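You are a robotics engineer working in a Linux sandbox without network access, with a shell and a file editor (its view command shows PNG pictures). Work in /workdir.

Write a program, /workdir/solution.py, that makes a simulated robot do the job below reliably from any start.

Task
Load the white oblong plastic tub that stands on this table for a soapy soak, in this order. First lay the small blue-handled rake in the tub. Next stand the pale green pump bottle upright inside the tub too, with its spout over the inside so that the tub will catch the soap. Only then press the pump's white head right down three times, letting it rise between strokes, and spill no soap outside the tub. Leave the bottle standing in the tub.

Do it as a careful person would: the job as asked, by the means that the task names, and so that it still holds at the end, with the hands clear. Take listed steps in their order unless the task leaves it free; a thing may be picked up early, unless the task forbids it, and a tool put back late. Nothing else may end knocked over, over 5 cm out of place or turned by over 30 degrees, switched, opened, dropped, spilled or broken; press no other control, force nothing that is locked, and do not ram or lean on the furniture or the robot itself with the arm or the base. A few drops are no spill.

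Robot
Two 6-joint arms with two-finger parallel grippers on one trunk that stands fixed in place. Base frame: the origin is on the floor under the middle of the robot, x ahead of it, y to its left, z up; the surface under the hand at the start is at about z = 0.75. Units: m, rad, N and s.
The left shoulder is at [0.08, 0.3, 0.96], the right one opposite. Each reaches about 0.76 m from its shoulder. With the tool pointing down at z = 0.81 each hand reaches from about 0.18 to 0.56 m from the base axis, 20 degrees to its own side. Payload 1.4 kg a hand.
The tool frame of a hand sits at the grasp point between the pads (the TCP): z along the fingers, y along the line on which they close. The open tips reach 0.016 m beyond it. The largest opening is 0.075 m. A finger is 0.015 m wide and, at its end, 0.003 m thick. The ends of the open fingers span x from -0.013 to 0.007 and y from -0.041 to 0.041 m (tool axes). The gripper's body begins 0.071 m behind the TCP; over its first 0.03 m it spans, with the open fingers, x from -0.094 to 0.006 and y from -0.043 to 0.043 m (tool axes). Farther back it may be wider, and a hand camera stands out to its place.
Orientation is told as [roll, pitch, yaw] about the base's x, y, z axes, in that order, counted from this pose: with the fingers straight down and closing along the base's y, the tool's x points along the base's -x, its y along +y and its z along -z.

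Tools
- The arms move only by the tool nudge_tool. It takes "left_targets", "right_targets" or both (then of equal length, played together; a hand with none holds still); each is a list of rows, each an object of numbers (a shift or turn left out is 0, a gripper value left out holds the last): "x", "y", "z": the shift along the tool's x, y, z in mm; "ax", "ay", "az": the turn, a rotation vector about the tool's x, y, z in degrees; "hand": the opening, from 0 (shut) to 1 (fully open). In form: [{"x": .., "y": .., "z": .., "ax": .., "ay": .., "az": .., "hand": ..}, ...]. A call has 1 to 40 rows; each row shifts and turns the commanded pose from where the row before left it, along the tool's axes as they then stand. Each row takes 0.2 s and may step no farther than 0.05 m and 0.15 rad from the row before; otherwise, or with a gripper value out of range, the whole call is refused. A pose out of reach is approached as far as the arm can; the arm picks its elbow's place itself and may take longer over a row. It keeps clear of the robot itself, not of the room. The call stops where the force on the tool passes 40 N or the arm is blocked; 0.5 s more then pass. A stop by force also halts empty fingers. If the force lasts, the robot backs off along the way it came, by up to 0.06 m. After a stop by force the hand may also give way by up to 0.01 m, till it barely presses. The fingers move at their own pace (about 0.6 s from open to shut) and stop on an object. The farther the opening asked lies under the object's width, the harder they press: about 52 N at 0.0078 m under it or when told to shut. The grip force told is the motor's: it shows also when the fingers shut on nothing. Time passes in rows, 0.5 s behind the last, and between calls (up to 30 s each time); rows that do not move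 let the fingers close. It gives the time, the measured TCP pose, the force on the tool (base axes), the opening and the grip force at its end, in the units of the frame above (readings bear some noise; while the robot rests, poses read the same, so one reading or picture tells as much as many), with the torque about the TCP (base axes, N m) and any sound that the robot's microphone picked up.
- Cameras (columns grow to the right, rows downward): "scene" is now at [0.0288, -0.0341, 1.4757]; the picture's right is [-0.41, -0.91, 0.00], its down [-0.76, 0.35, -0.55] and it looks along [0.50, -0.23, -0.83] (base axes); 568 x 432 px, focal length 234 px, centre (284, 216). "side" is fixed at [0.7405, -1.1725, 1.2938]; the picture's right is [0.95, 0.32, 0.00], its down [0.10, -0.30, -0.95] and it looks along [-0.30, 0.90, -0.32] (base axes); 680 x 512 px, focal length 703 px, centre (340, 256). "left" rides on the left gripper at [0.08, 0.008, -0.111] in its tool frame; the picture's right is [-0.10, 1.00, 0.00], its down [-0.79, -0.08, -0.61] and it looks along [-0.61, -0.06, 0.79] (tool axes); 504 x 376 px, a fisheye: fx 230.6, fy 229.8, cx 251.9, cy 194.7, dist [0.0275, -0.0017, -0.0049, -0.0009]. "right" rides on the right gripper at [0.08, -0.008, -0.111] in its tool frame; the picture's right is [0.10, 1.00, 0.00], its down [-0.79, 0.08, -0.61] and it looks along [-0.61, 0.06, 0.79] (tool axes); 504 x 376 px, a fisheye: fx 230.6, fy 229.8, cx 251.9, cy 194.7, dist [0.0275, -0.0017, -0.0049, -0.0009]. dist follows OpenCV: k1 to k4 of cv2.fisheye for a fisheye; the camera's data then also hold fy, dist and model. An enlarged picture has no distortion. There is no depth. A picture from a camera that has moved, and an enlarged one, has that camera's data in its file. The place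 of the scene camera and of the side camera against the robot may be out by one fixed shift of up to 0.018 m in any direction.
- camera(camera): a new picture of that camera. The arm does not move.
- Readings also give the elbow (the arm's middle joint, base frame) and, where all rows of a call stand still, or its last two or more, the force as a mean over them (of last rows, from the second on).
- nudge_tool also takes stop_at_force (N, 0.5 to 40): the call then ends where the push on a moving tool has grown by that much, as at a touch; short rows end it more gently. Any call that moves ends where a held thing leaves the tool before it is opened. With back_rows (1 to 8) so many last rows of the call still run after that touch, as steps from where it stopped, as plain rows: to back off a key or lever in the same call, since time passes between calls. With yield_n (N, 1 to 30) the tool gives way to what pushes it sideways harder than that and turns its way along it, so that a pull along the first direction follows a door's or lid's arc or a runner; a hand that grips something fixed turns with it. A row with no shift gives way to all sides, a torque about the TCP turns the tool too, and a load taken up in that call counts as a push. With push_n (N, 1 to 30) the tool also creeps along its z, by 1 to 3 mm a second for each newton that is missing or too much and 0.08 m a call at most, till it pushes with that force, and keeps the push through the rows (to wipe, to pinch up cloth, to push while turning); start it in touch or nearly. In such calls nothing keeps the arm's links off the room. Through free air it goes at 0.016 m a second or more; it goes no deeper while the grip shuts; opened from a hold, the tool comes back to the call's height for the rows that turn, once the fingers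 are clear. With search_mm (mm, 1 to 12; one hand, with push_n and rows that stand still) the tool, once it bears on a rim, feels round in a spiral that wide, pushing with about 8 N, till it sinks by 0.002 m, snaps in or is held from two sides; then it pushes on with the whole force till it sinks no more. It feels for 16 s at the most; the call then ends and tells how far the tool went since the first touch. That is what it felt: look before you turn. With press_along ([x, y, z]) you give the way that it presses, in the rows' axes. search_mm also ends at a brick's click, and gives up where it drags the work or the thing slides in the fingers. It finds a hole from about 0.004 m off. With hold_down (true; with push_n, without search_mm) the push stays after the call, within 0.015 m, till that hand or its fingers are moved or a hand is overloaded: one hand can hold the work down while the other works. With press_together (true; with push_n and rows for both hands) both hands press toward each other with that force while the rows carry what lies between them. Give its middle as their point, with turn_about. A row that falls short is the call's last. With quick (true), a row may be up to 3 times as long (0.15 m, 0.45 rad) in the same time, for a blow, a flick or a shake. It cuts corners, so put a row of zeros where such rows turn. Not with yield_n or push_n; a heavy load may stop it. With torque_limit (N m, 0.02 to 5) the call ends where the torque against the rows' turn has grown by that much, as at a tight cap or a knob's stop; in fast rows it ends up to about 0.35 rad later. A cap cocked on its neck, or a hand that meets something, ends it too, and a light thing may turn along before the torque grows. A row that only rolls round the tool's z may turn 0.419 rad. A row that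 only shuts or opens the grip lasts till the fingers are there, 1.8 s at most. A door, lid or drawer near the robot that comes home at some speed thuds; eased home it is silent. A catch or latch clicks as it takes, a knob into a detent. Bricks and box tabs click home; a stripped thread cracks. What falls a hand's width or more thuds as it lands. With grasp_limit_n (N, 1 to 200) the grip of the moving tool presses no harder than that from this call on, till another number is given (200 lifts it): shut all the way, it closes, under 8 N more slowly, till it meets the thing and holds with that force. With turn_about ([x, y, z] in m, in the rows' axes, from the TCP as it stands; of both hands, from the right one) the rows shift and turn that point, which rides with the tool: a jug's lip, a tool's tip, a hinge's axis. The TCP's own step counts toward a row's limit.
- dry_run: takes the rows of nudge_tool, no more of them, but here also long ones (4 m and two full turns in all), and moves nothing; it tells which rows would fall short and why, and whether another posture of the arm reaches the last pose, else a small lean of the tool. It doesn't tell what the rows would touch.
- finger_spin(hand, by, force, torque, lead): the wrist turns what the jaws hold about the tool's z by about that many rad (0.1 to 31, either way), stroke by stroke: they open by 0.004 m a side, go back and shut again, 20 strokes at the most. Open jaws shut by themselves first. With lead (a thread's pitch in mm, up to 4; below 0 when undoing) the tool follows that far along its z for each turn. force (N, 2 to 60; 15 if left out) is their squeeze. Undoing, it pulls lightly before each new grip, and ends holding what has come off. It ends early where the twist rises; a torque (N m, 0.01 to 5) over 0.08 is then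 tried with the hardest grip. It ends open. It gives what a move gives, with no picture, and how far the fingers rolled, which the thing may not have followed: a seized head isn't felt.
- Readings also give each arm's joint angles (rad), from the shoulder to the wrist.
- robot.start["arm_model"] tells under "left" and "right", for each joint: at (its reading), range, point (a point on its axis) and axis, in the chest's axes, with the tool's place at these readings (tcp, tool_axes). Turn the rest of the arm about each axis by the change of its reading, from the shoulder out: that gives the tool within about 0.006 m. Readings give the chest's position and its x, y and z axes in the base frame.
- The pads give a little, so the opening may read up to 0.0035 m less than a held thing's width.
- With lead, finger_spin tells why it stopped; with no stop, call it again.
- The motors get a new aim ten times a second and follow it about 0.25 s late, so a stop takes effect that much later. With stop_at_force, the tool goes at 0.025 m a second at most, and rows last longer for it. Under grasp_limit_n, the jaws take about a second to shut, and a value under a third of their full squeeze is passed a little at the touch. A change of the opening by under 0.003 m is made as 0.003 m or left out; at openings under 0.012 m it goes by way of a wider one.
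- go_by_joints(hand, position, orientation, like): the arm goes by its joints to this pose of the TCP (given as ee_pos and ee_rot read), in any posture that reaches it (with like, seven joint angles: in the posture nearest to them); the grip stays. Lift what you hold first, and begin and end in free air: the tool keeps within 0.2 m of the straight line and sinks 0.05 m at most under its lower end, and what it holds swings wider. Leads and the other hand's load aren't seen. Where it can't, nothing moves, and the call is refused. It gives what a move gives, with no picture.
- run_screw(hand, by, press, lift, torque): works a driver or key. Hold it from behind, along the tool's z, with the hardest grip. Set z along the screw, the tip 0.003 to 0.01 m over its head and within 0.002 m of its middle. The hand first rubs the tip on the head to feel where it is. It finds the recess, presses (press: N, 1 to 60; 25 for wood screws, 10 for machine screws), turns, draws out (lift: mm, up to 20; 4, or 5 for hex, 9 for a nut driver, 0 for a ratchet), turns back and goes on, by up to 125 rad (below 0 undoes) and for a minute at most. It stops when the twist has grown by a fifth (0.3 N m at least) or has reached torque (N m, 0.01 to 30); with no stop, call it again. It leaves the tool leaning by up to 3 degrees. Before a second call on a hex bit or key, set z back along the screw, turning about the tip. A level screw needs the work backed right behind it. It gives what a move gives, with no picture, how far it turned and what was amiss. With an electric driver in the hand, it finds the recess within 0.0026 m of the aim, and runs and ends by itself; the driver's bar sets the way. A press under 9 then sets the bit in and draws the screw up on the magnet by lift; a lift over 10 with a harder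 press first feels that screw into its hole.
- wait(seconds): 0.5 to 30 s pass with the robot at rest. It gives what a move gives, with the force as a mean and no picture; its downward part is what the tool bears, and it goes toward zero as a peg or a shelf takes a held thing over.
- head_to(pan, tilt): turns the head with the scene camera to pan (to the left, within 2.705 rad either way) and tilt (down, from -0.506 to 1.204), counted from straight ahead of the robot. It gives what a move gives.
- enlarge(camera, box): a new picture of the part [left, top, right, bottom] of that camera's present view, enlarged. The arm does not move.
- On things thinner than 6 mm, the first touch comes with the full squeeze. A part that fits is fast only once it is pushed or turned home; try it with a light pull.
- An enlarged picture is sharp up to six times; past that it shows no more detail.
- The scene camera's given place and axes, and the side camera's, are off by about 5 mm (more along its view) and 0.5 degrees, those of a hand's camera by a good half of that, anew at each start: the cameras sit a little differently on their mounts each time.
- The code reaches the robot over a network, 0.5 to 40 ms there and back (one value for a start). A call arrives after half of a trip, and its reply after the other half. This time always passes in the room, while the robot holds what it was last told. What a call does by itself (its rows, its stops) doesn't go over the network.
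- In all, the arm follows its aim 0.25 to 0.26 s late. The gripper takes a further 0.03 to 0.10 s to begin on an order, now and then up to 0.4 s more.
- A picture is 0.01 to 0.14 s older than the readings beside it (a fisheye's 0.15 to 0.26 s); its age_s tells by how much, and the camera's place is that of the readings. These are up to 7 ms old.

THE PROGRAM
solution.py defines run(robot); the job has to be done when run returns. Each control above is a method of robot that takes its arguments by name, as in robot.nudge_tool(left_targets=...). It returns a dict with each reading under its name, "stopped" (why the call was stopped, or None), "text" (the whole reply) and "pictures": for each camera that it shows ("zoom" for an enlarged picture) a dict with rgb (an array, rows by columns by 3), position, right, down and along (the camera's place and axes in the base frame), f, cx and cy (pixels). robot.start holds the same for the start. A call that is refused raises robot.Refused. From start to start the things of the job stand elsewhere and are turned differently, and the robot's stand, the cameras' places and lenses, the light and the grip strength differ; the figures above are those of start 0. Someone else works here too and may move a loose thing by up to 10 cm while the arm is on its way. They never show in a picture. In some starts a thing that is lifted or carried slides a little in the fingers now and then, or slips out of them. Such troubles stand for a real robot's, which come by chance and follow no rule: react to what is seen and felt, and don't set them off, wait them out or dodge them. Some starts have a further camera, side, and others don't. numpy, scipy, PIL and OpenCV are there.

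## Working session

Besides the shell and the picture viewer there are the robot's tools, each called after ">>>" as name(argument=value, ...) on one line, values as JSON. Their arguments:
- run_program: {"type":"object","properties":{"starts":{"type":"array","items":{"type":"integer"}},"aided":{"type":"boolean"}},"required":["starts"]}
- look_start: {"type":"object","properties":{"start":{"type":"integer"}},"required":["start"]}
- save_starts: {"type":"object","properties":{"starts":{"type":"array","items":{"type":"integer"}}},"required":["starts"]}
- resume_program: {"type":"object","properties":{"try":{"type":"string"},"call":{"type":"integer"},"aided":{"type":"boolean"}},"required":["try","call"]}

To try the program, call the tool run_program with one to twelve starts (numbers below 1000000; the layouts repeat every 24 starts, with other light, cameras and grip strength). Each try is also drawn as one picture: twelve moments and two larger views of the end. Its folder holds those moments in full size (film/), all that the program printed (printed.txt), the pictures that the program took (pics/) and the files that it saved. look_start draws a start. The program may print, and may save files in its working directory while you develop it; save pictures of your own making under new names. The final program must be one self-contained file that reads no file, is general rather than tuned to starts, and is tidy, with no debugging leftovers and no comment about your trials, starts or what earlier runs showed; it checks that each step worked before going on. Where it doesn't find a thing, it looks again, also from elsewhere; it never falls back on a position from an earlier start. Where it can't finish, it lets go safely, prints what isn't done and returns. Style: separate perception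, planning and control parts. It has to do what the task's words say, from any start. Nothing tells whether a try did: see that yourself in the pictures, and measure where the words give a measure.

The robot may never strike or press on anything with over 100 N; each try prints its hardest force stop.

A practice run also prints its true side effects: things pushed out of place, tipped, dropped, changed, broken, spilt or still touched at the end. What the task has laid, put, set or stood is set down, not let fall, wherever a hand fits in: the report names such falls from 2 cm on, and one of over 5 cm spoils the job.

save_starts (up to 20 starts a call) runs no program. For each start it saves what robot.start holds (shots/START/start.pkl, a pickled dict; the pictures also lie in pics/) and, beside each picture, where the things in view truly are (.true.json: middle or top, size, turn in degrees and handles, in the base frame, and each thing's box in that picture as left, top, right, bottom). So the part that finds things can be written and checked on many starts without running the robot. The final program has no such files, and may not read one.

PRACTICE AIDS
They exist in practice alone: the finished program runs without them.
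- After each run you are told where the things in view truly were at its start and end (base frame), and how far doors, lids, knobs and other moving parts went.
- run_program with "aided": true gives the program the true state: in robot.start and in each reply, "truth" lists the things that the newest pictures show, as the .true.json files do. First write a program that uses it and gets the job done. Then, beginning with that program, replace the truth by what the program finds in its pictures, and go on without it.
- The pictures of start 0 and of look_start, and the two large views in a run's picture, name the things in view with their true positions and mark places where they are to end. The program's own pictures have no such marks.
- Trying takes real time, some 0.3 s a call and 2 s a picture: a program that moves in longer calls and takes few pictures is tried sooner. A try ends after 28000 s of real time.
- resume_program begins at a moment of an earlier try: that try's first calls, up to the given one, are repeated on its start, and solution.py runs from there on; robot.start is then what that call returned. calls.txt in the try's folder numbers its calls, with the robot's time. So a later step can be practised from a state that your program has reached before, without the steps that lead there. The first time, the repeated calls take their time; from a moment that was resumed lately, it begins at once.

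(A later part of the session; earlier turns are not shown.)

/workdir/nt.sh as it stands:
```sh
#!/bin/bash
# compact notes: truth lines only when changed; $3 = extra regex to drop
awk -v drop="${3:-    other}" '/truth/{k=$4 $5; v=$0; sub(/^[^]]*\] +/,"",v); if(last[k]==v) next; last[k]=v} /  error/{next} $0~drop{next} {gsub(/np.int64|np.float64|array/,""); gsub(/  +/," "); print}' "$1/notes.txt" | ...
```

```bash
cd /workdir && python an.py 024 && ./nt.sh runs/024_start2 200 '    other|    way|look |  sink' | sed -n 1,120p
```

```text
024_start2 bL28 bL20 bL20 bL20 rL0 rR10 bL10 bR10 bR10 bR10 | unloc 0 / 67 | minshare {'b': 0.37, 'r': 0.88, 't': 0.92} held 0.88 maxshift 41 | press 6 [-1.0, -0.0, -11.0] pump ['0.013', '0.013', '0.013'] | sought 2 resync 0 t [382 518.3]
      [13 11.6] HOOK candidates 65
      [41 58.7] HOOK set-up failed Upset('the bottle is not where it was')
      [42 64.0] HOOK set-up done {'tub': '(0.4746,-0.2182,0.7500 y63.3 t0.0)', 'rake': '(0.4530,0.1778,0.7500 y-178.6 t0.0)', 'bottle': '(0.5364,0.2175,0.75
      [54 73.3]  missing ['bottle']
      [65 98.1] UPSET the bottle is not where it was
      [72 104.6]  missing ['bottle']
      [88 136.9] UPSET the fingers have missed the bottle
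      [265 376.1] STOPPED stopped in row 4 (right hand): the held thing left the tool; the commanded pose is now the measured one time_s: 376.1
      [265 376.1] UPSET the right arm was stopped: stopped in row 4 (right hand): the held thing left the tool; the commanded pose is now the measured one
      [266 377.2] UPSET the bottle has slipped out of the fingers
      [294 412.4] UPSET the bottle has slid in the fingers
024_start8 bL35 bR35 bR35 rR20 bR10 bR20 | unloc 0 / 41 | minshare {'b': 0.83, 'r': 0.87, 't': 0.93} held 0.81 maxshift 35 | press 6 [-3.0, -1.0, -20.0] pump ['0.013', '0.013', '0.013'] | sought 1 resync 0 t [265 360.9]
      [13 12.1] HOOK candidates 100
      [42 68.4] HOOK set-up done {'tub': '(0.5152,-0.1841,0.7500 y160.2 t0.0)', 'rake': '(0.3973,0.0361,0.7500 y-173.2 t0.0)', 'bottle': '(0.4533,0.1172,0.7
      [69 104.2] STOPPED stopped in row 6 (right hand): the held thing left the tool; the commanded pose is now the measured one time_s: 104.2
      [69 104.2] UPSET the right arm was stopped: stopped in row 6 (right hand): the held thing left the tool; the commanded pose is now the measured one
      [70 105.3] UPSET the bottle has slipped out of the fingers
      [175 251.3] UPSET the bottle has slid in the fingers
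024_start9 bL10 bL35 rR20 bL35 | unloc 0 / 36 | minshare {'b': 0.73, 'r': 0.86, 't': 0.86} held 0.85 maxshift 6 | press 6 [-1.0, 1.0, -15.0] pump ['0.013', '0.013', '0.013'] | sought 0 resync 1 t [217 289.7]
      [13 11.7] HOOK candidates 51
      [42 60.1] HOOK set-up done {'tub': '(0.4166,-0.2357,0.7500 y100.0 t0.0)', 'rake': '(0.3253,0.1635,0.7500 y-99.7 t0.0)', 'bottle': '(0.3964,0.1752,0.75
024_start16 bL10 bL10 rL0 rR10 bL10 bR10 | unloc 0 / 46 | minshare {'b': 0.93, 'r': 0.9, 't': 0.86} held 0.89 maxshift 2 | press 6 [-1.0, -3.0, -16.0] pump ['0.013', '0.013', '0.013'] | sought 0 resync 0 t [283 376.4]
      [13 11.7] HOOK candidates 115
      [41 63.5] HOOK set-up done {'tub': '(0.4397,-0.1443,0.7500 y45.7 t0.0)', 'rake': '(0.3518,0.2117,0.7500 y-151.8 t0.0)', 'bottle': '(0.4495,0.2093,0.75
024_start20 bL10 bL10 rL0 rR0 bL10 bR10 | unloc 3 / 48 | minshare {'b': 0.89, 'r': 0.91, 't': 0.94} held 0.91 maxshift 8 | press 6 [1.0, -1.0, -11.0] pump ['0.013', '0.013', '0.013'] | sought 0 resync 1 t [285 363.9]
      [13 11.6] HOOK candidates 84
      [43 60.0] HOOK set-up done {'tub': '(0.4415,-0.1325,0.7500 y22.3 t0.0)', 'rake': '(0.4197,0.2389,0.7500 y-17.8 t0.0)', 'bottle': '(0.3292,0.2556,0.750
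[8 11.6] truth g rake [0.421, 0.188, 0.757] -179.0 0 [0.75, 0.764]
[8 11.6] truth bottle [0.444, 0.052, 0.813] 166.0 0 [0.75, 0.877]
[8 11.6] truth ng tub [0.466, -0.207, 0.787] -116.0 0 [0.75, 0.825]
[13 11.6] survey {'tub': '(0.4746,-0.2182,0.7500 y63.3 t0.0)', 'bottle': '(0.4557,0.0415,0.7500 y75.6 t0.0)', 'rake': '(0.4530,0.1778,0.7500 y-178.6 t0.0)'} missing []
[13 11.6] HOOK candidates 65
[13 11.6] plan bottle 0.718847102319669 0 56 (0.0043,0.0008,0.1267 y10.0 t152.0)
[18 29.3] refit bottle (0.4538,0.0413,0.7500 y76.0 t0.0) 0.96 113 [-1.9 -0.1 0. ]
[21 32.3] refit bottle (0.4536,0.0404,0.7500 y76.2 t0.0) 0.94 105 [-0.3 -1. 0. ]
[23 35.8] at grasp (0.0016,0.0002,0.0012 y-0.3 t0.0)
[26 38.9] truth bottle [0.441, 0.054, 0.847] 166.0 2 [0.782, 0.911]
[26 38.9] held ('(0.4495,0.0425,0.7815 y76.9 t1.2)', (0.99), 91, ([-2.1, 0.3, -1.6, -0.2, 1. , 0.6])) gap 0.0314
[26 38.9] place (0.5336,0.2177,0.7500 y-145.3 t0.0) 0.04
[28 43.2] truth bottle [0.494, 0.148, 0.877] -112.0 3 [0.812, 0.943]
[28 43.2] held ('(0.5056,0.1397,0.8116 y158.1 t2.0)', (1.0), 92, ([ 0. , -2.1, -0.4, -0.4, -0.4, -0.3])) gap 0.0314
[30 46.6] truth bottle [0.522, 0.223, 0.856] -55.0 1 [0.792, 0.92]
[30 46.6] held ('(0.5347,0.2134,0.7919 y-144.9 t1.3)', (0.89), 95, ([-0.2, 0.8, -6.3, 0.3, 0.5, 0.7])) gap 0.0311
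[37 55.4] down (0.5358,0.2175,0.7571 y-145.3 t0.6) for (0.5336,0.2177,0.7500 y-145.3 t0.0) [-1.7 -0.5 -0.8]
[38 55.4] truth bottle [0.523, 0.228, 0.822] -56.0 0 [0.758, 0.885]
[38 55.4] held ('(0.5364,0.2175,0.7566 y-145.6 t0.6)', (0.98), 95, ([-0.9, -0.3, -0.6, -0.1, 0. , -0.3])) gap 0.0311
[41 58.7] truth bottle [0.518, 0.23, 0.817] -55.0 7 [0.75, 0.885]
[41 58.7] refit bottle (0.5299,0.2231,0.7500 y-143.6 t0.0) 0.37 113 [-6.4 5.6 0. ]
[41 58.7] sought bottle None
[41 58.7] HOOK set-up failed Upset('the bottle is not where it was')
[42 64.0] HOOK set-up done {'tub': '(0.4746,-0.2182,0.7500 y63.3 t0.0)', 'rake': '(0.4530,0.1778,0.7500 y-178.6 t0.0)', 'bottle': '(0.5364,0.2175,0.7500 y-145.6 t0.0)'}
[54 73.3] survey {'tub': '(0.4746,-0.2182,0.7500 y63.3 t0.0)', 'rake': '(0.4530,0.1777,0.7500 y-178.9 t0.0)'} missing ['bottle']
[57 82.6] plan bottle 2.4402790902287266 0 50 (0.0047,-0.0000,0.1273 y-0.0 t160.0)
[62 94.7] refit bottle (0.5302,0.2218,0.7500 y-145.4 t0.0) 0.5 114 [-6.1 7.6 0. ]
[65 98.1] refit bottle (0.5302,0.2214,0.7500 y-144.6 t0.0) 0.48 114 [-0. -0.4 0. ]
[65 98.1] sought bottle None
[65 98.1] UPSET the bottle is not where it was
[72 104.6] survey {'tub': '(0.4746,-0.2181,0.7500 y63.3 t0.0)', 'rake': '(0.4530,0.1777,0.7500 y-178.7 t0.0)', 'bottle': '(0.5302,0.2218,0.7500 y-145.4 t0.0)'} missing ['bottle']
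[75 113.7] plan bottle 2.44045727640818 0 50 (0.0047,-0.0000,0.1273 y-0.0 t160.0)
[80 125.4] refit bottle (0.5305,0.2220,0.7500 y-144.2 t0.0) 0.51 115 [-4.8 8.3 0. ]
[83 128.7] refit bottle (0.5304,0.2218,0.7500 y-145.3 t0.0) 0.51 114 [-0.2 -0.2 0. ]
[85 132.6] at grasp (0.0012,0.0002,0.0012 y-0.2 t0.0)
[88 136.9] UPSET the fingers have missed the bottle
[91 141.7] truth bottle [0.514, 0.236, 0.813] -55.0 0 [0.75, 0.877]
[96 141.7] survey {'tub': '(0.4746,-0.2181,0.7500 y63.3 t0.0)', 'rake': '(0.4531,0.1777,0.7500 y-178.6 t0.0)', 'bottle': '(0.5268,0.2257,0.7500 y-145.9 t0.0)'} missing []
[96 141.7] plan bottle 2.440507468587846 0 50 (0.0047,-0.0000,0.1273 y-0.0 t160.0)
[101 155.9] refit bottle (0.5268,0.2257,0.7500 y-145.2 t0.0) 0.96 114 [-0. -0. 0.]
[104 158.9] refit bottle (0.5266,0.2256,0.7500 y-145.1 t0.0) 0.97 114 [-0.2 -0.1 0. ]
[106 162.4] at grasp (0.0017,0.0003,0.0013 y-0.1 t0.0)
[109 165.5] truth bottle [0.508, 0.237, 0.849] -55.0 1 [0.784, 0.913]
[109 165.5] held ('(0.5189,0.2258,0.7827 y-145.8 t1.6)', (0.97), 86, ([-0.4, -0.2, -1.8, 0.2, -0.1, -1. ])) gap 0.0314
[112 171.9] truth bottle [0.398, 0.495, 0.859] -23.0 2 [0.794, 0.924]
[112 171.9] held ('(0.4105,0.4844,0.7925 y-113.5 t1.7)', (0.98), 91, ([-2.9, -0.3, -5.5, -0.2, 1.7, -5.5])) gap 0.0314
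[120 182.0] down (0.4089,0.4917,0.7490 y-108.0 t2.5) for (0.4074,0.4918,0.7500 y-107.7 t2.6) [-2.6 -1.2 -3.5]
[123 185.0] truth bottle [0.396, 0.5, 0.813] -17.0 0 [0.75, 0.877]
[123 185.0] refit bottle (0.4101,0.4894,0.7500 y-107.5 t0.0) 1.0 113 [ 1.2 -2.3 0. ]
[131 188.6] survey {'tub': '(0.4746,-0.2181,0.7500 y63.3 t0.0)', 'rake': '(0.4530,0.1777,0.7500 y-178.7 t0.0)', 'bottle': '(0.4104,0.4896,0.7500 y-107.9 t0.0)'} missing []
[131 188.6] plan rake 2.364524240369499 0 8 (0.0000,0.0000,0.0200 y-0.0 t180.0)
[136 203.2] refit rake (0.4545,0.1778,0.7500 y-179.1 t0.0) 0.9 91 [1.4 0.1 0. ]
[139 206.2] refit rake (0.4547,0.1779,0.7500 y-179.1 t0.0) 0.89 90 [0.2 0. 0. ]
[142 210.7] at grasp (0.0009,-0.0006,0.0005 y0.1 t0.2)
[145 213.6] truth g rake [0.416, 0.187, 0.798] -180.0 1 [0.79, 0.806]
[145 213.6] held ('(0.4507,0.1771,0.7895 y-179.6 t0.8)', (0.89), 36, ([-1.2, -0.2, -0.9, -0. , -0.1, -0.3])) gap 0.0171
[145 213.6] place (0.3700,-0.0000,0.7500 y80.0 t0.0) 0.04
[147 218.8] truth g rake [0.362, 0.108, 0.799] 117.0 2 [0.79, 0.808]
[147 218.8] held ('(0.3837,0.0773,0.7905 y116.6 t1.7)', (0.91), 35, ([ 0.3, 0.9, -0.1, -0. , 0.1, 0.1])) gap 0.0171
[149 222.2] truth g rake [0.36, 0.033, 0.805] 81.0 0 [0.797, 0.812]
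[149 222.2] held ('(0.3671,-0.0007,0.7967 y80.6 t0.2)', (0.91), 34, ([-0.6, 0.5, 0. , -0. , -0. , 0.3])) gap 0.0171
[160 234.8] down (0.3700,-0.0002,0.7492 y79.9 t1.0) for (0.3700,-0.0000,0.7500 y80.0 t0.0) [-1.5 0.6 2.4]
[163 238.1] truth g rake [0.362, 0.033, 0.757] 80.0 0 [0.75, 0.764]
[163 238.1] refit rake (0.3681,0.0009,0.7500 y79.2 t0.0) 0.93 92 [-1.9 1. 0. ]
[171 245.7] survey {'tub': '(0.4746,-0.2181,0.7500 y63.3 t0.0)', 'bottle': '(0.4103,0.4895,0.7500 y-107.4 t0.0)', 'rake': '(0.3687,0.0021,0.7500 y79.4 t0.0)'} missing []
[171 245.7] plan rake 0.36442776817542505 1 3 (-0.0028,0.0000,0.0210 y180.0 t170.0)
[176 261.5] refit rake (0.3688,0.0030,0.7500 y79.3 t0.0) 0.97 89 [0.2 1. 0. ]
[179 264.5] refit rake (0.3688,0.0033,0.7500 y79.4 t0.0) 0.9 86 [0. 0.3 0. ]
[181 267.9] at grasp (0.0013,-0.0019,-0.0006 y-0.0 t0.1)
[184 270.6] truth g rake [0.366, 0.032, 0.796] 80.0 1 [0.788, 0.804]
[184 270.6] held ('(0.3729,0.0024,0.7873 y79.5 t0.7)', (0.94), 33, ([ 1.9, -2.5, -1.1, 0. , 0.1, 0.4])) gap 0.0171
[184 270.6] place (0.4853,-0.1967,0.7540 y63.3 t0.0) 0.1
[186 275.3] truth g rake [0.439, -0.056, 0.89] 72.0 1 [0.881, 0.898]
[186 275.3] held ('(0.4431,-0.0858,0.8816 y71.9 t0.9)', (1.0), 34, ([-0.1, -0.6, -0.2, -0. , 0. , 0.6])) gap 0.0171
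[188 278.5] truth g rake [0.487, -0.169, 0.868] 63.0 1 [0.86, 0.875]
[188 278.5] held ('(0.4865,-0.1980,0.8602 y62.8 t0.8)', (0.97), 34, ([ 0.3, 0.4, -0.1, 0. , 0. , -0.1])) gap 0.0171
[188 278.5] refit tub (0.4757,-0.2177,0.7507 y63.0 t0.0) 0.92 88 [1.1 0.4 0.7]
[192 282.4] truth g rake [0.491, -0.169, 0.815] 62.0 1 [0.807, 0.823]
[192 282.4] held ('(0.4914,-0.1972,0.8066 y62.2 t0.7)', (0.97), 34, ([-0.2, 0.3, 0.4, 0. , -0.1, -0.6])) gap 0.0171
[201 293.6] down (0.4879,-0.1970,0.7530 y62.7 t0.9) for (0.4866,-0.1964,0.7540 y63.0 t0.0) [0.4 0.5 3.7]
[204 296.8] truth g rake [0.484, -0.167, 0.761] 63.0 0 [0.754, 0.768]
[204 296.8] truth ng tub [0.462, -0.204, 0.787] -116.0 0 [0.75, 0.825]
[204 296.8] refit rake (0.4871,-0.1975,0.7540 y62.5 t0.0) 0.88 89 [-0.8 -0.4 0. ]
[212 303.2] survey {'tub': '(0.4703,-0.2147,0.7500 y63.5 t0.0)', 'bottle': '(0.4103,0.4895,0.7500 y-108.1 t0.0)', 'rake': '(0.4840,-0.1975,0.7540 y62.2 t0.0)'} missing []
[212 303.2] plan bottle 2.265700398468452 0 49 (0.0049,-0.0000,0.1281 y-0.0 t170.0)
[215 310.6] refit bottle (0.4099,0.4888,0.7500 y-106.8 t0.0) 0.96 111 [-0.4 -0.7 0. ]
[218 313.5] refit bottle (0.4100,0.4890,0.7500 y-107.5 t0.0) 0.96 114 [0.1 0.2 0. ]
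[221 317.9] at grasp (-0.0017,-0.0010,-0.0003 y0.2 t0.0)
[224 320.8] truth bottle [0.392, 0.496, 0.85] -17.0 1 [0.785, 0.914]
[224 320.8] held ('(0.4047,0.4861,0.7839 y-107.6 t1.6)', (0.99), 75, ([-1.8, 0.5, -1.9, -0.2, 0.1, -0. ])) gap 0.0314
[224 320.8] place (0.3450,0.0300,0.7500 y80.0 t0.0) 0.04
[226 324.6] truth bottle [0.434, 0.292, 0.856] -92.0 1 [0.792, 0.92]
[226 324.6] held ('(0.4464,0.2806,0.7897 y177.4 t0.8)', (0.99), 77, ([ 1.6, -0.1, 0.4, 0.1, 0.2, -0.1])) gap 0.0314
[228 328.0] truth bottle [0.387, 0.125, 0.856] -154.0 1 [0.791, 0.921]
[228 328.0] held ('(0.3972,0.1128,0.7891 y115.6 t1.0)', (1.0), 75, ([-0. , 1.1, -1. , 0. , 0.2, 0.4])) gap 0.0314
[230 330.6] truth bottle [0.332, 0.041, 0.861] 171.0 1 [0.796, 0.925]
[230 330.6] held ('(0.3413,0.0307,0.7953 y80.0 t0.5)', (0.97), 77, ([ 0.1, 0.7, 0.5, 0.3, -0.2, -0.4])) gap 0.0314
[240 342.7] down (0.3456,0.0282,0.7483 y80.1 t0.8) for (0.3450,0.0300,0.7500 y80.0 t0.0) [ 0.2 -1.5 -1.1]
[243 345.8] truth bottle [0.335, 0.039, 0.813] 171.0 0 [0.75, 0.877]
[243 345.8] refit bottle (0.3452,0.0290,0.7500 y80.3 t0.0) 0.98 106 [-0.4 0.8 0. ]
[251 352.5] survey {'tub': '(0.4703,-0.2147,0.7500 y63.5 t0.0)', 'rake': '(0.4840,-0.1975,0.7540 y62.2 t0.0)', 'bottle': '(0.3458,0.0293,0.7500 y79.9 t0.0)'} missing []
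[251 352.5] plan bottle 0.08246122208825549 1 16 (-0.0049,0.0000,0.1281 y180.0 t170.0)
[256 364.2] refit bottle (0.3450,0.0288,0.7500 y81.5 t0.0) 0.89 113 [-0.8 -0.6 0. ]
[259 367.5] refit bottle (0.3455,0.0297,0.7500 y80.2 t0.0) 0.87 113 [0.6 0.9 0. ]
[261 371.2] at grasp (0.0004,-0.0012,0.0003 y0.1 t0.4)
[264 374.0] truth bottle [0.336, 0.036, 0.846] 171.0 1 [0.781, 0.91]
[264 374.0] held ('(0.3455,0.0251,0.7811 y79.9 t1.5)', (0.95), 80, ([-0.1, -1.1, -0.8, 0.4, 0.4, -0.3])) gap 0.0314
[264 374.0] place (0.4381,-0.2791,0.7540 y51.5 t0.0) 0.1
[265 376.1] STOPPED stopped in row 4 (right hand): the held thing left the tool; the commanded pose is now the measured one time_s: 376.1
left_ee_pos: [0.2663, 0.5221, 0.9782]
left_ee_rot: [0.009, -0.225, 0.794]
left_wrist_force: [1.6, 1.3, 0.7]
left_torque: [-0.03, 0.01, -0.03]
left_finger_gap: 0.0655
left_finger_force: 0.0
left_joint angles: [-0.817, 0.075, 0.0, 1.738, 1.101, 1.574, -0.023]
left_elbow: [0.087, 0.3291, 1.223]
right_ee_pos: [0.3105, -0.001, 0.9706]
right_ee_rot: [-0.026, -0.189, 1.442]
right_wrist_forc
```

View /workdir/runs/024_start2/film.png

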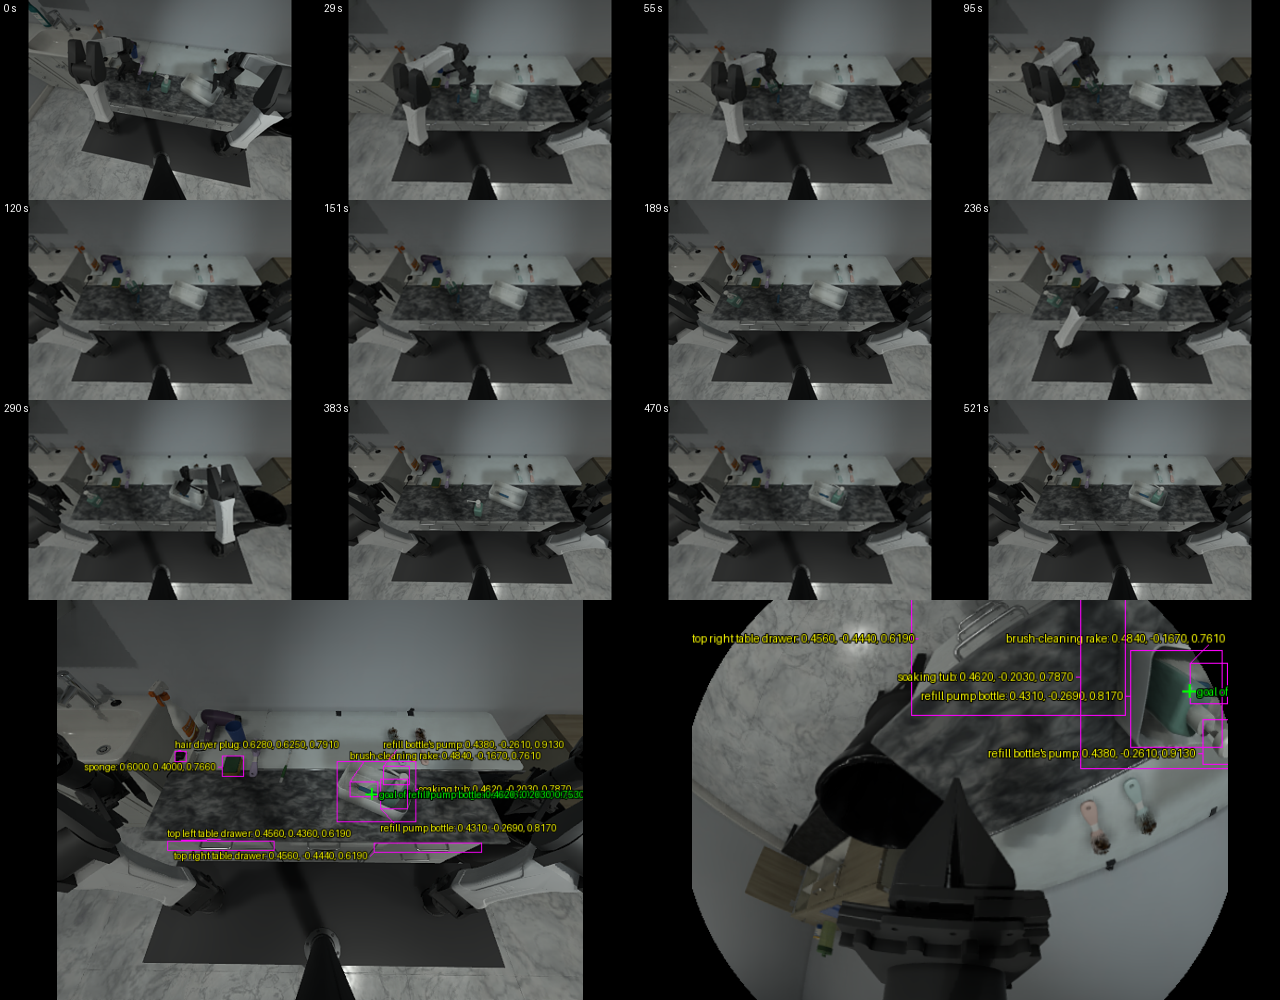

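```bash
cd /workdir && ./nt.sh runs/024_start2 200 '    other|    way|look |  sink' | grep -v '^left_\|^right_[ejtw]\|^chest\|^head' | awk '/^\[26[14] /{p=1} p' | head -60; echo ------; ./nt.sh runs/024_start8 200 '    other|    way|look |  sink' | grep -v '^left_\|^right_[ejtw]\|^chest\|^head' | awk '/^\[5[0-9] /{p=1} p' | head -40
```

```text
[261 371.2] at grasp (0.0004,-0.0012,0.0003 y0.1 t0.4)
[264 374.0] truth bottle [0.336, 0.036, 0.846] 171.0 1 [0.781, 0.91]
[264 374.0] held ('(0.3455,0.0251,0.7811 y79.9 t1.5)', (0.95), 80, ([-0.1, -1.1, -0.8, 0.4, 0.4, -0.3])) gap 0.0314
[264 374.0] place (0.4381,-0.2791,0.7540 y51.5 t0.0) 0.1
[265 376.1] STOPPED stopped in row 4 (right hand): the held thing left the tool; the commanded pose is now the measured one time_s: 376.1
[265 376.1] UPSET the right arm was stopped: stopped in row 4 (right hand): the held thing left the tool; the commanded pose is now the measured one
[266 377.2] UPSET the bottle has slipped out of the fingers
[269 382.9] truth bottle [0.328, 0.021, 0.813] 171.0 0 [0.75, 0.877]
[274 382.9] survey {'tub': '(0.4703,-0.2146,0.7500 y63.5 t0.0)', 'rake': '(0.4840,-0.1974,0.7540 y62.2 t0.0)', 'bottle': '(0.3397,0.0114,0.7500 y79.9 t0.0)'} missing []
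[274 382.9] plan bottle 0.1060573928374013 1 16 (-0.0049,0.0000,0.1281 y180.0 t170.0)
[279 394.6] refit bottle (0.3390,0.0120,0.7500 y80.1 t0.0) 0.92 114 [-0.7 0.6 0. ]
[282 397.6] refit bottle (0.3391,0.0120,0.7500 y79.7 t0.0) 0.89 113 [0.2 0. 0. ]
[284 401.4] at grasp (0.0004,0.0007,0.0020 y-0.2 t0.1)
[287 404.2] truth bottle [0.326, 0.015, 0.815] 172.0 0 [0.751, 0.879]
[287 404.2] held ('(0.3356,0.0050,0.7529 y81.9 t0.6)', (0.95), 112, ([ -7.3, 1.2, -40.1, 0.4, 0.3, 2. ])) gap 0.0294
[291 409.3] down (0.3374,0.0115,0.7515 y80.0 t0.3) for (0.3391,0.0120,0.7500 y79.7 t0.0) [-4.1 -6.1 0. ]
[294 412.4] truth bottle [0.328, 0.021, 0.813] 170.0 0 [0.75, 0.877]
[294 412.4] refit bottle (0.3384,0.0120,0.7500 y79.5 t0.0) 0.92 114 [1. 0.5 0. ]
[294 412.4] UPSET the bottle has slid in the fingers
[302 418.9] survey {'tub': '(0.4703,-0.2147,0.7500 y63.5 t0.0)', 'rake': '(0.4840,-0.1975,0.7540 y62.3 t0.0)', 'bottle': '(0.3388,0.0119,0.7500 y79.4 t0.0)'} missing []
[302 418.9] plan bottle 0.0891659859111195 1 16 (-0.0049,0.0000,0.1281 y180.0 t170.0)
[307 430.5] refit bottle (0.3383,0.0122,0.7500 y79.3 t0.0) 0.91 114 [-0.6 0.3 0. ]
[310 433.5] refit bottle (0.3383,0.0124,0.7500 y80.0 t0.0) 0.91 114 [0. 0.2 0. ]
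[312 437.0] at grasp (0.0004,-0.0003,0.0012 y-0.2 t0.2)
[315 439.9] truth bottle [0.326, 0.02, 0.846] 170.0 2 [0.781, 0.911]
[315 439.9] held ('(0.3351,0.0092,0.7828 y80.5 t1.6)', (0.91), 79, ([ 0.4, -0.6, 0.1, 0.2, 0. , 0.5])) gap 0.0314
[315 439.9] place (0.4381,-0.2791,0.7540 y51.5 t0.0) 0.1
[317 443.2] truth bottle [0.361, -0.076, 0.945] 161.0 2 [0.88, 1.009]
[317 443.2] held ('(0.3697,-0.0866,0.8818 y71.7 t2.4)', (0.88), 80, ([ 0.1, 0.8, 0.6, 0.3, -0.2, 0.3])) gap 0.0314
[319 445.8] truth bottle [0.416, -0.195, 0.938] 146.0 1 [0.874, 1.002]
[319 445.8] held ('(0.4269,-0.2062,0.8761 y56.4 t1.6)', (0.95), 80, ([ 0.9, 0.4, -3.7, 0.4, 0.1, -1.7])) gap 0.0314
[321 448.2] truth bottle [0.425, -0.267, 0.913] 141.0 1 [0.849, 0.977]
[321 448.2] held ('(0.4342,-0.2773,0.8497 y51.1 t0.4)', (0.94), 81, ([-0.7, -0.1, -0.5, 0.2, 0. , -0.2])) gap 0.0314
[321 448.2] refit tub (0.4709,-0.2157,0.7533 y63.3 t0.0) 1.0 87 [ 0.6 -1. 3.3]
[324 451.2] truth bottle [0.428, -0.268, 0.867] 141.0 1 [0.802, 0.931]
[324 451.2] held ('(0.4371,-0.2790,0.8025 y50.9 t0.4)', (0.93), 81, ([ 0.1, -0.2, -0.1, -0. , 0.3, -0.2])) gap 0.0314
[332 461.3] down (0.4400,-0.2798,0.7537 y50.9 t0.5) for (0.4385,-0.2800,0.7540 y51.3 t0.0) [ 0.7 -0.1 0.4]
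[335 464.5] truth bottle [0.431, -0.269, 0.817] 140.0 0 [0.754, 0.881]
[335 464.5] refit bottle (0.4385,-0.2813,0.7540 y49.8 t0.0) 0.9 81 [-1.4 -1.6 0. ]
[343 469.6] survey {'tub': '(0.4703,-0.2147,0.7500 y63.5 t0.0)', 'rake': '(0.4840,-0.1974,0.7540 y62.2 t0.0)', 'bottle': '(0.4395,-0.2804,0.7540 y50.6 t0.0)'} missing []
[348 478.6] refit bottle (0.4392,-0.2808,0.7540 y50.7 t0.0) 0.85 66 [-0.3 -0.4 0. ]
[351 481.6] refit bottle (0.4391,-0.2810,0.7540 y51.2 t0.0) 0.86 66 [-0.1 -0.2 0. ]
[352 483.8] touch [-1. -0.3 1.4] [ 1.9 -0.5 3.2]
[353 486.5] press 15.0 [ -1.5 -0.6 -10.5] [-2.8 0. 14.7]
[354 487.9] press 20.0 [ -1.3 -0.3 -11.5] [-2. -0.6 20.4]
[355 487.9] truth pump 0.013
[359 492.3] refit bottle (0.4386,-0.2810,0.7540 y48.4 t0.0) 0.85 65 [-0.4 -0. 0. ]
[360 494.7] touch [-0.1 0.2 0.7] [ 4. -0.5 4.7]
[361 497.5] press 15.0 [ -0.8 0.1 -11. ] [-1.1 0.2 16.7]
[362 498.8] press 20.0 [ -0.7 -0.1 -11.7] [-0.6 -0.4 20.8]
[363 498.8] truth ng tub [0.462, -0.203, 0.787] -116.0 0 [0.75, 0.825]
[367 503.2] refit bottle (0.4382,-0.2810,0.7540 y49.6 t0.0) 0.88 66 [-0.4 0. 0. ]
[368 505.6] touch [-0.9 0.3 0.8] [6. 0.1 4.4]
[369 508.4] press 15.0 [ -1.4 0.3 -11.2] [-2.6 -1.2 15.2]
[370 509.7] press 20.0 [ -1.3 0.2 -11.8] [-2. -0.6 20.5]
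[382 518.3] survey {'tub': '(0.4704,-0.2146,0.7500 y63.5 t0.0)', 'rake': '(0.4840,-0.1974,0.7540 y62.1 t0.0)', 'bottle': '(0.4393,-0.2800,0.7540 y50.5 t0.0)'} missing []
------
[55 77.7] survey {'tub': '(0.5153,-0.1841,0.7500 y160.2 t0.0)', 'bottle': '(0.4547,0.1178,0.7500 y94.8 t0.0)', 'rake': '(0.3974,0.0361,0.7500 y-173.2 t0.0)'} missing []
[55 77.7] plan bottle 1.5732358185357485 1 5 (-0.0038,0.0014,0.1261 y160.0 t145.0)
[60 92.0] refit bottle (0.4540,0.1186,0.7500 y95.6 t0.0) 0.99 115 [-0.7 0.8 0. ]
[63 95.2] refit bottle (0.4542,0.1187,0.7500 y95.1 t0.0) 0.99 113 [0.2 0.1 0. ]
[67 100.6] at grasp (0.0039,-0.0000,0.0048 y0.3 t0.5)
[69 104.2] STOPPED stopped in row 6 (right hand): the held thing left the tool; the commanded pose is now the measured one time_s: 104.2
[69 104.2] UPSET the right arm was stopped: stopped in row 6 (right hand): the held thing left the tool; the commanded pose is now the measured one
[70 105.3] UPSET the bottle has slipped out of the fingers
[73 112.3] truth bottle [0.459, 0.124, 0.813] -172.0 0 [0.75, 0.877]
[78 112.3] survey {'tub': '(0.5153,-0.1842,0.7500 y160.2 t0.0)', 'rake': '(0.3972,0.0361,0.7500 y-173.1 t0.0)', 'bottle': '(0.4582,0.1179,0.7500 y97.8 t0.0)'} missing []
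[78 112.3] plan bottle 1.7056438479263853 1 5 (-0.0038,0.0014,0.1261 y160.0 t145.0)
[83 127.2] sought rake None
[83 127.2] refit bottle (0.4582,0.1186,0.7500 y98.3 t0.0) 1.0 114 [-0. 0.7 0. ]
[86 130.3] refit bottle (0.4581,0.1185,0.7500 y97.5 t0.0) 0.98 114 [-0.1 -0. 0. ]
[89 134.8] at grasp (-0.0020,-0.0014,-0.0002 y-0.0 t0.4)
[92 137.9] truth bottle [0.46, 0.124, 0.856] -172.0 0 [0.792, 0.919]
[92 137.9] held ('(0.4584,0.1178,0.7925 y98.1 t0.4)', (1.0), 103, ([ 1. , 1. , 0.3, 0.2, -0.2, 0.6])) gap 0.0312
[95 148.4] truth bottle [0.415, -0.472, 0.864] 116.0 1 [0.799, 0.928]
[95 148.4] held ('(0.4146,-0.4779,0.7981 y25.6 t1.0)', (1.0), 105, ([-0.5, -0.1, -0.9, -0.3, -0.8, 2.1])) gap 0.0312
[103 158.9] down (0.4168,-0.4948,0.7484 y23.9 t0.5) for (0.4096,-0.4901,0.7500 y23.7 t1.8) [-2.6 3.1 -5.4]
[106 162.0] truth bottle [0.417, -0.488, 0.813] 115.0 0 [0.75, 0.877]
[106 162.0] refit bottle (0.4162,-0.4948,0.7500 y25.5 t0.0) 0.83 115 [-0.6 0. 0. ]
[114 166.5] survey {'tub': '(0.5153,-0.1841,0.7500 y160.2 t0.0)', 'rake': '(0.3968,0.0360,0.7500 y-173.2 t0.0)', 'bottle': '(0.4157,-0.4967,0.7500 y24.1 t0.0)'} missing []
[114 166.5] plan rake 1.3214892607550364 1 10 (0.0055,-0.0000,0.0214 y-0.0 t160.0)
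[119 180.6] refit rake (0.3970,0.0359,0.7500 y-173.2 t0.0) 0.88 86 [ 0.3 -0.1 0. ]
[122 183.8] refit rake (0.3981,0.0360,0.7500 y-173.5 t0.0) 0.88 81 [1. 0.1 0. ]
[125 188.5] at grasp (0.0004,0.0000,0.0016 y0.0 t0.2)
[128 191.2] truth g rake [0.372, 0.037, 0.792] -173.0 1 [0.784, 0.801]
[128 191.2] held ('(0.3951,0.0332,0.7841 y-173.5 t1.2)', (0.83), 30, ([-1.2, -1.7, -0.4, -0. , -0.1, 0. ])) gap 0.0166
[128 191.2] place (0.5718,-0.2045,0.7540 y160.2 t0.0) 0.1
[130 195.7] truth g rake [0.448, -0.027, 0.897] 177.0 0 [0.89, 0.905]
[130 195.7] held ('(0.4719,-0.0352,0.8895 y177.0 t0.2)', (0.88), 33, ([ 0. , -0.2, -0.1, 0. , 0. , 0.1])) gap 0.0166
[132 198.7] truth g rake [0.52, -0.125, 0.903] 166.0 1 [0.895, 0.911]
[132 198.7] held ('(0.5441,-0.1377,0.8956 y166.0 t0.9)', (0.9), 30, ([-0.5, 0.5, 0.1, 0.1, -0. , -0.1])) gap 0.0166
[134 201.5] truth g rake [0.549, -0.188, 0.864] 160.0 1 [0.857, 0.872]
[134 201.5] held ('(0.5728,-0.2052,0.8574 y159.9 t0.6)', (0.84), 31, ([-1. , 0.1, 0.4, -0. , 0. , -0.1])) gap 0.0166
[134 201.5] refit tub (0.5156,-0.1844,0.7497 y160.1 t0.0) 0.93 81 [ 0.2 -0.3 -0.3]
[137 204.5] truth g rake [0.551, -0.188, 0.813] 160.0 1 [0.805, 0.821]
[137 204.5] held ('(0.5752,-0.2039,0.8064 y160.0 t0.8)', (0.81), 31, ([-0.2, 0. , -0. , -0. , -0. , 0.1])) gap 0.0166
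[146 216.0] down (0.5724,-0.2055,0.7541 y160.0 t0.9) for (0.5720,-0.2049,0.7540 y160.1 t0.0) [-4.5 -0.5 1.9]
```

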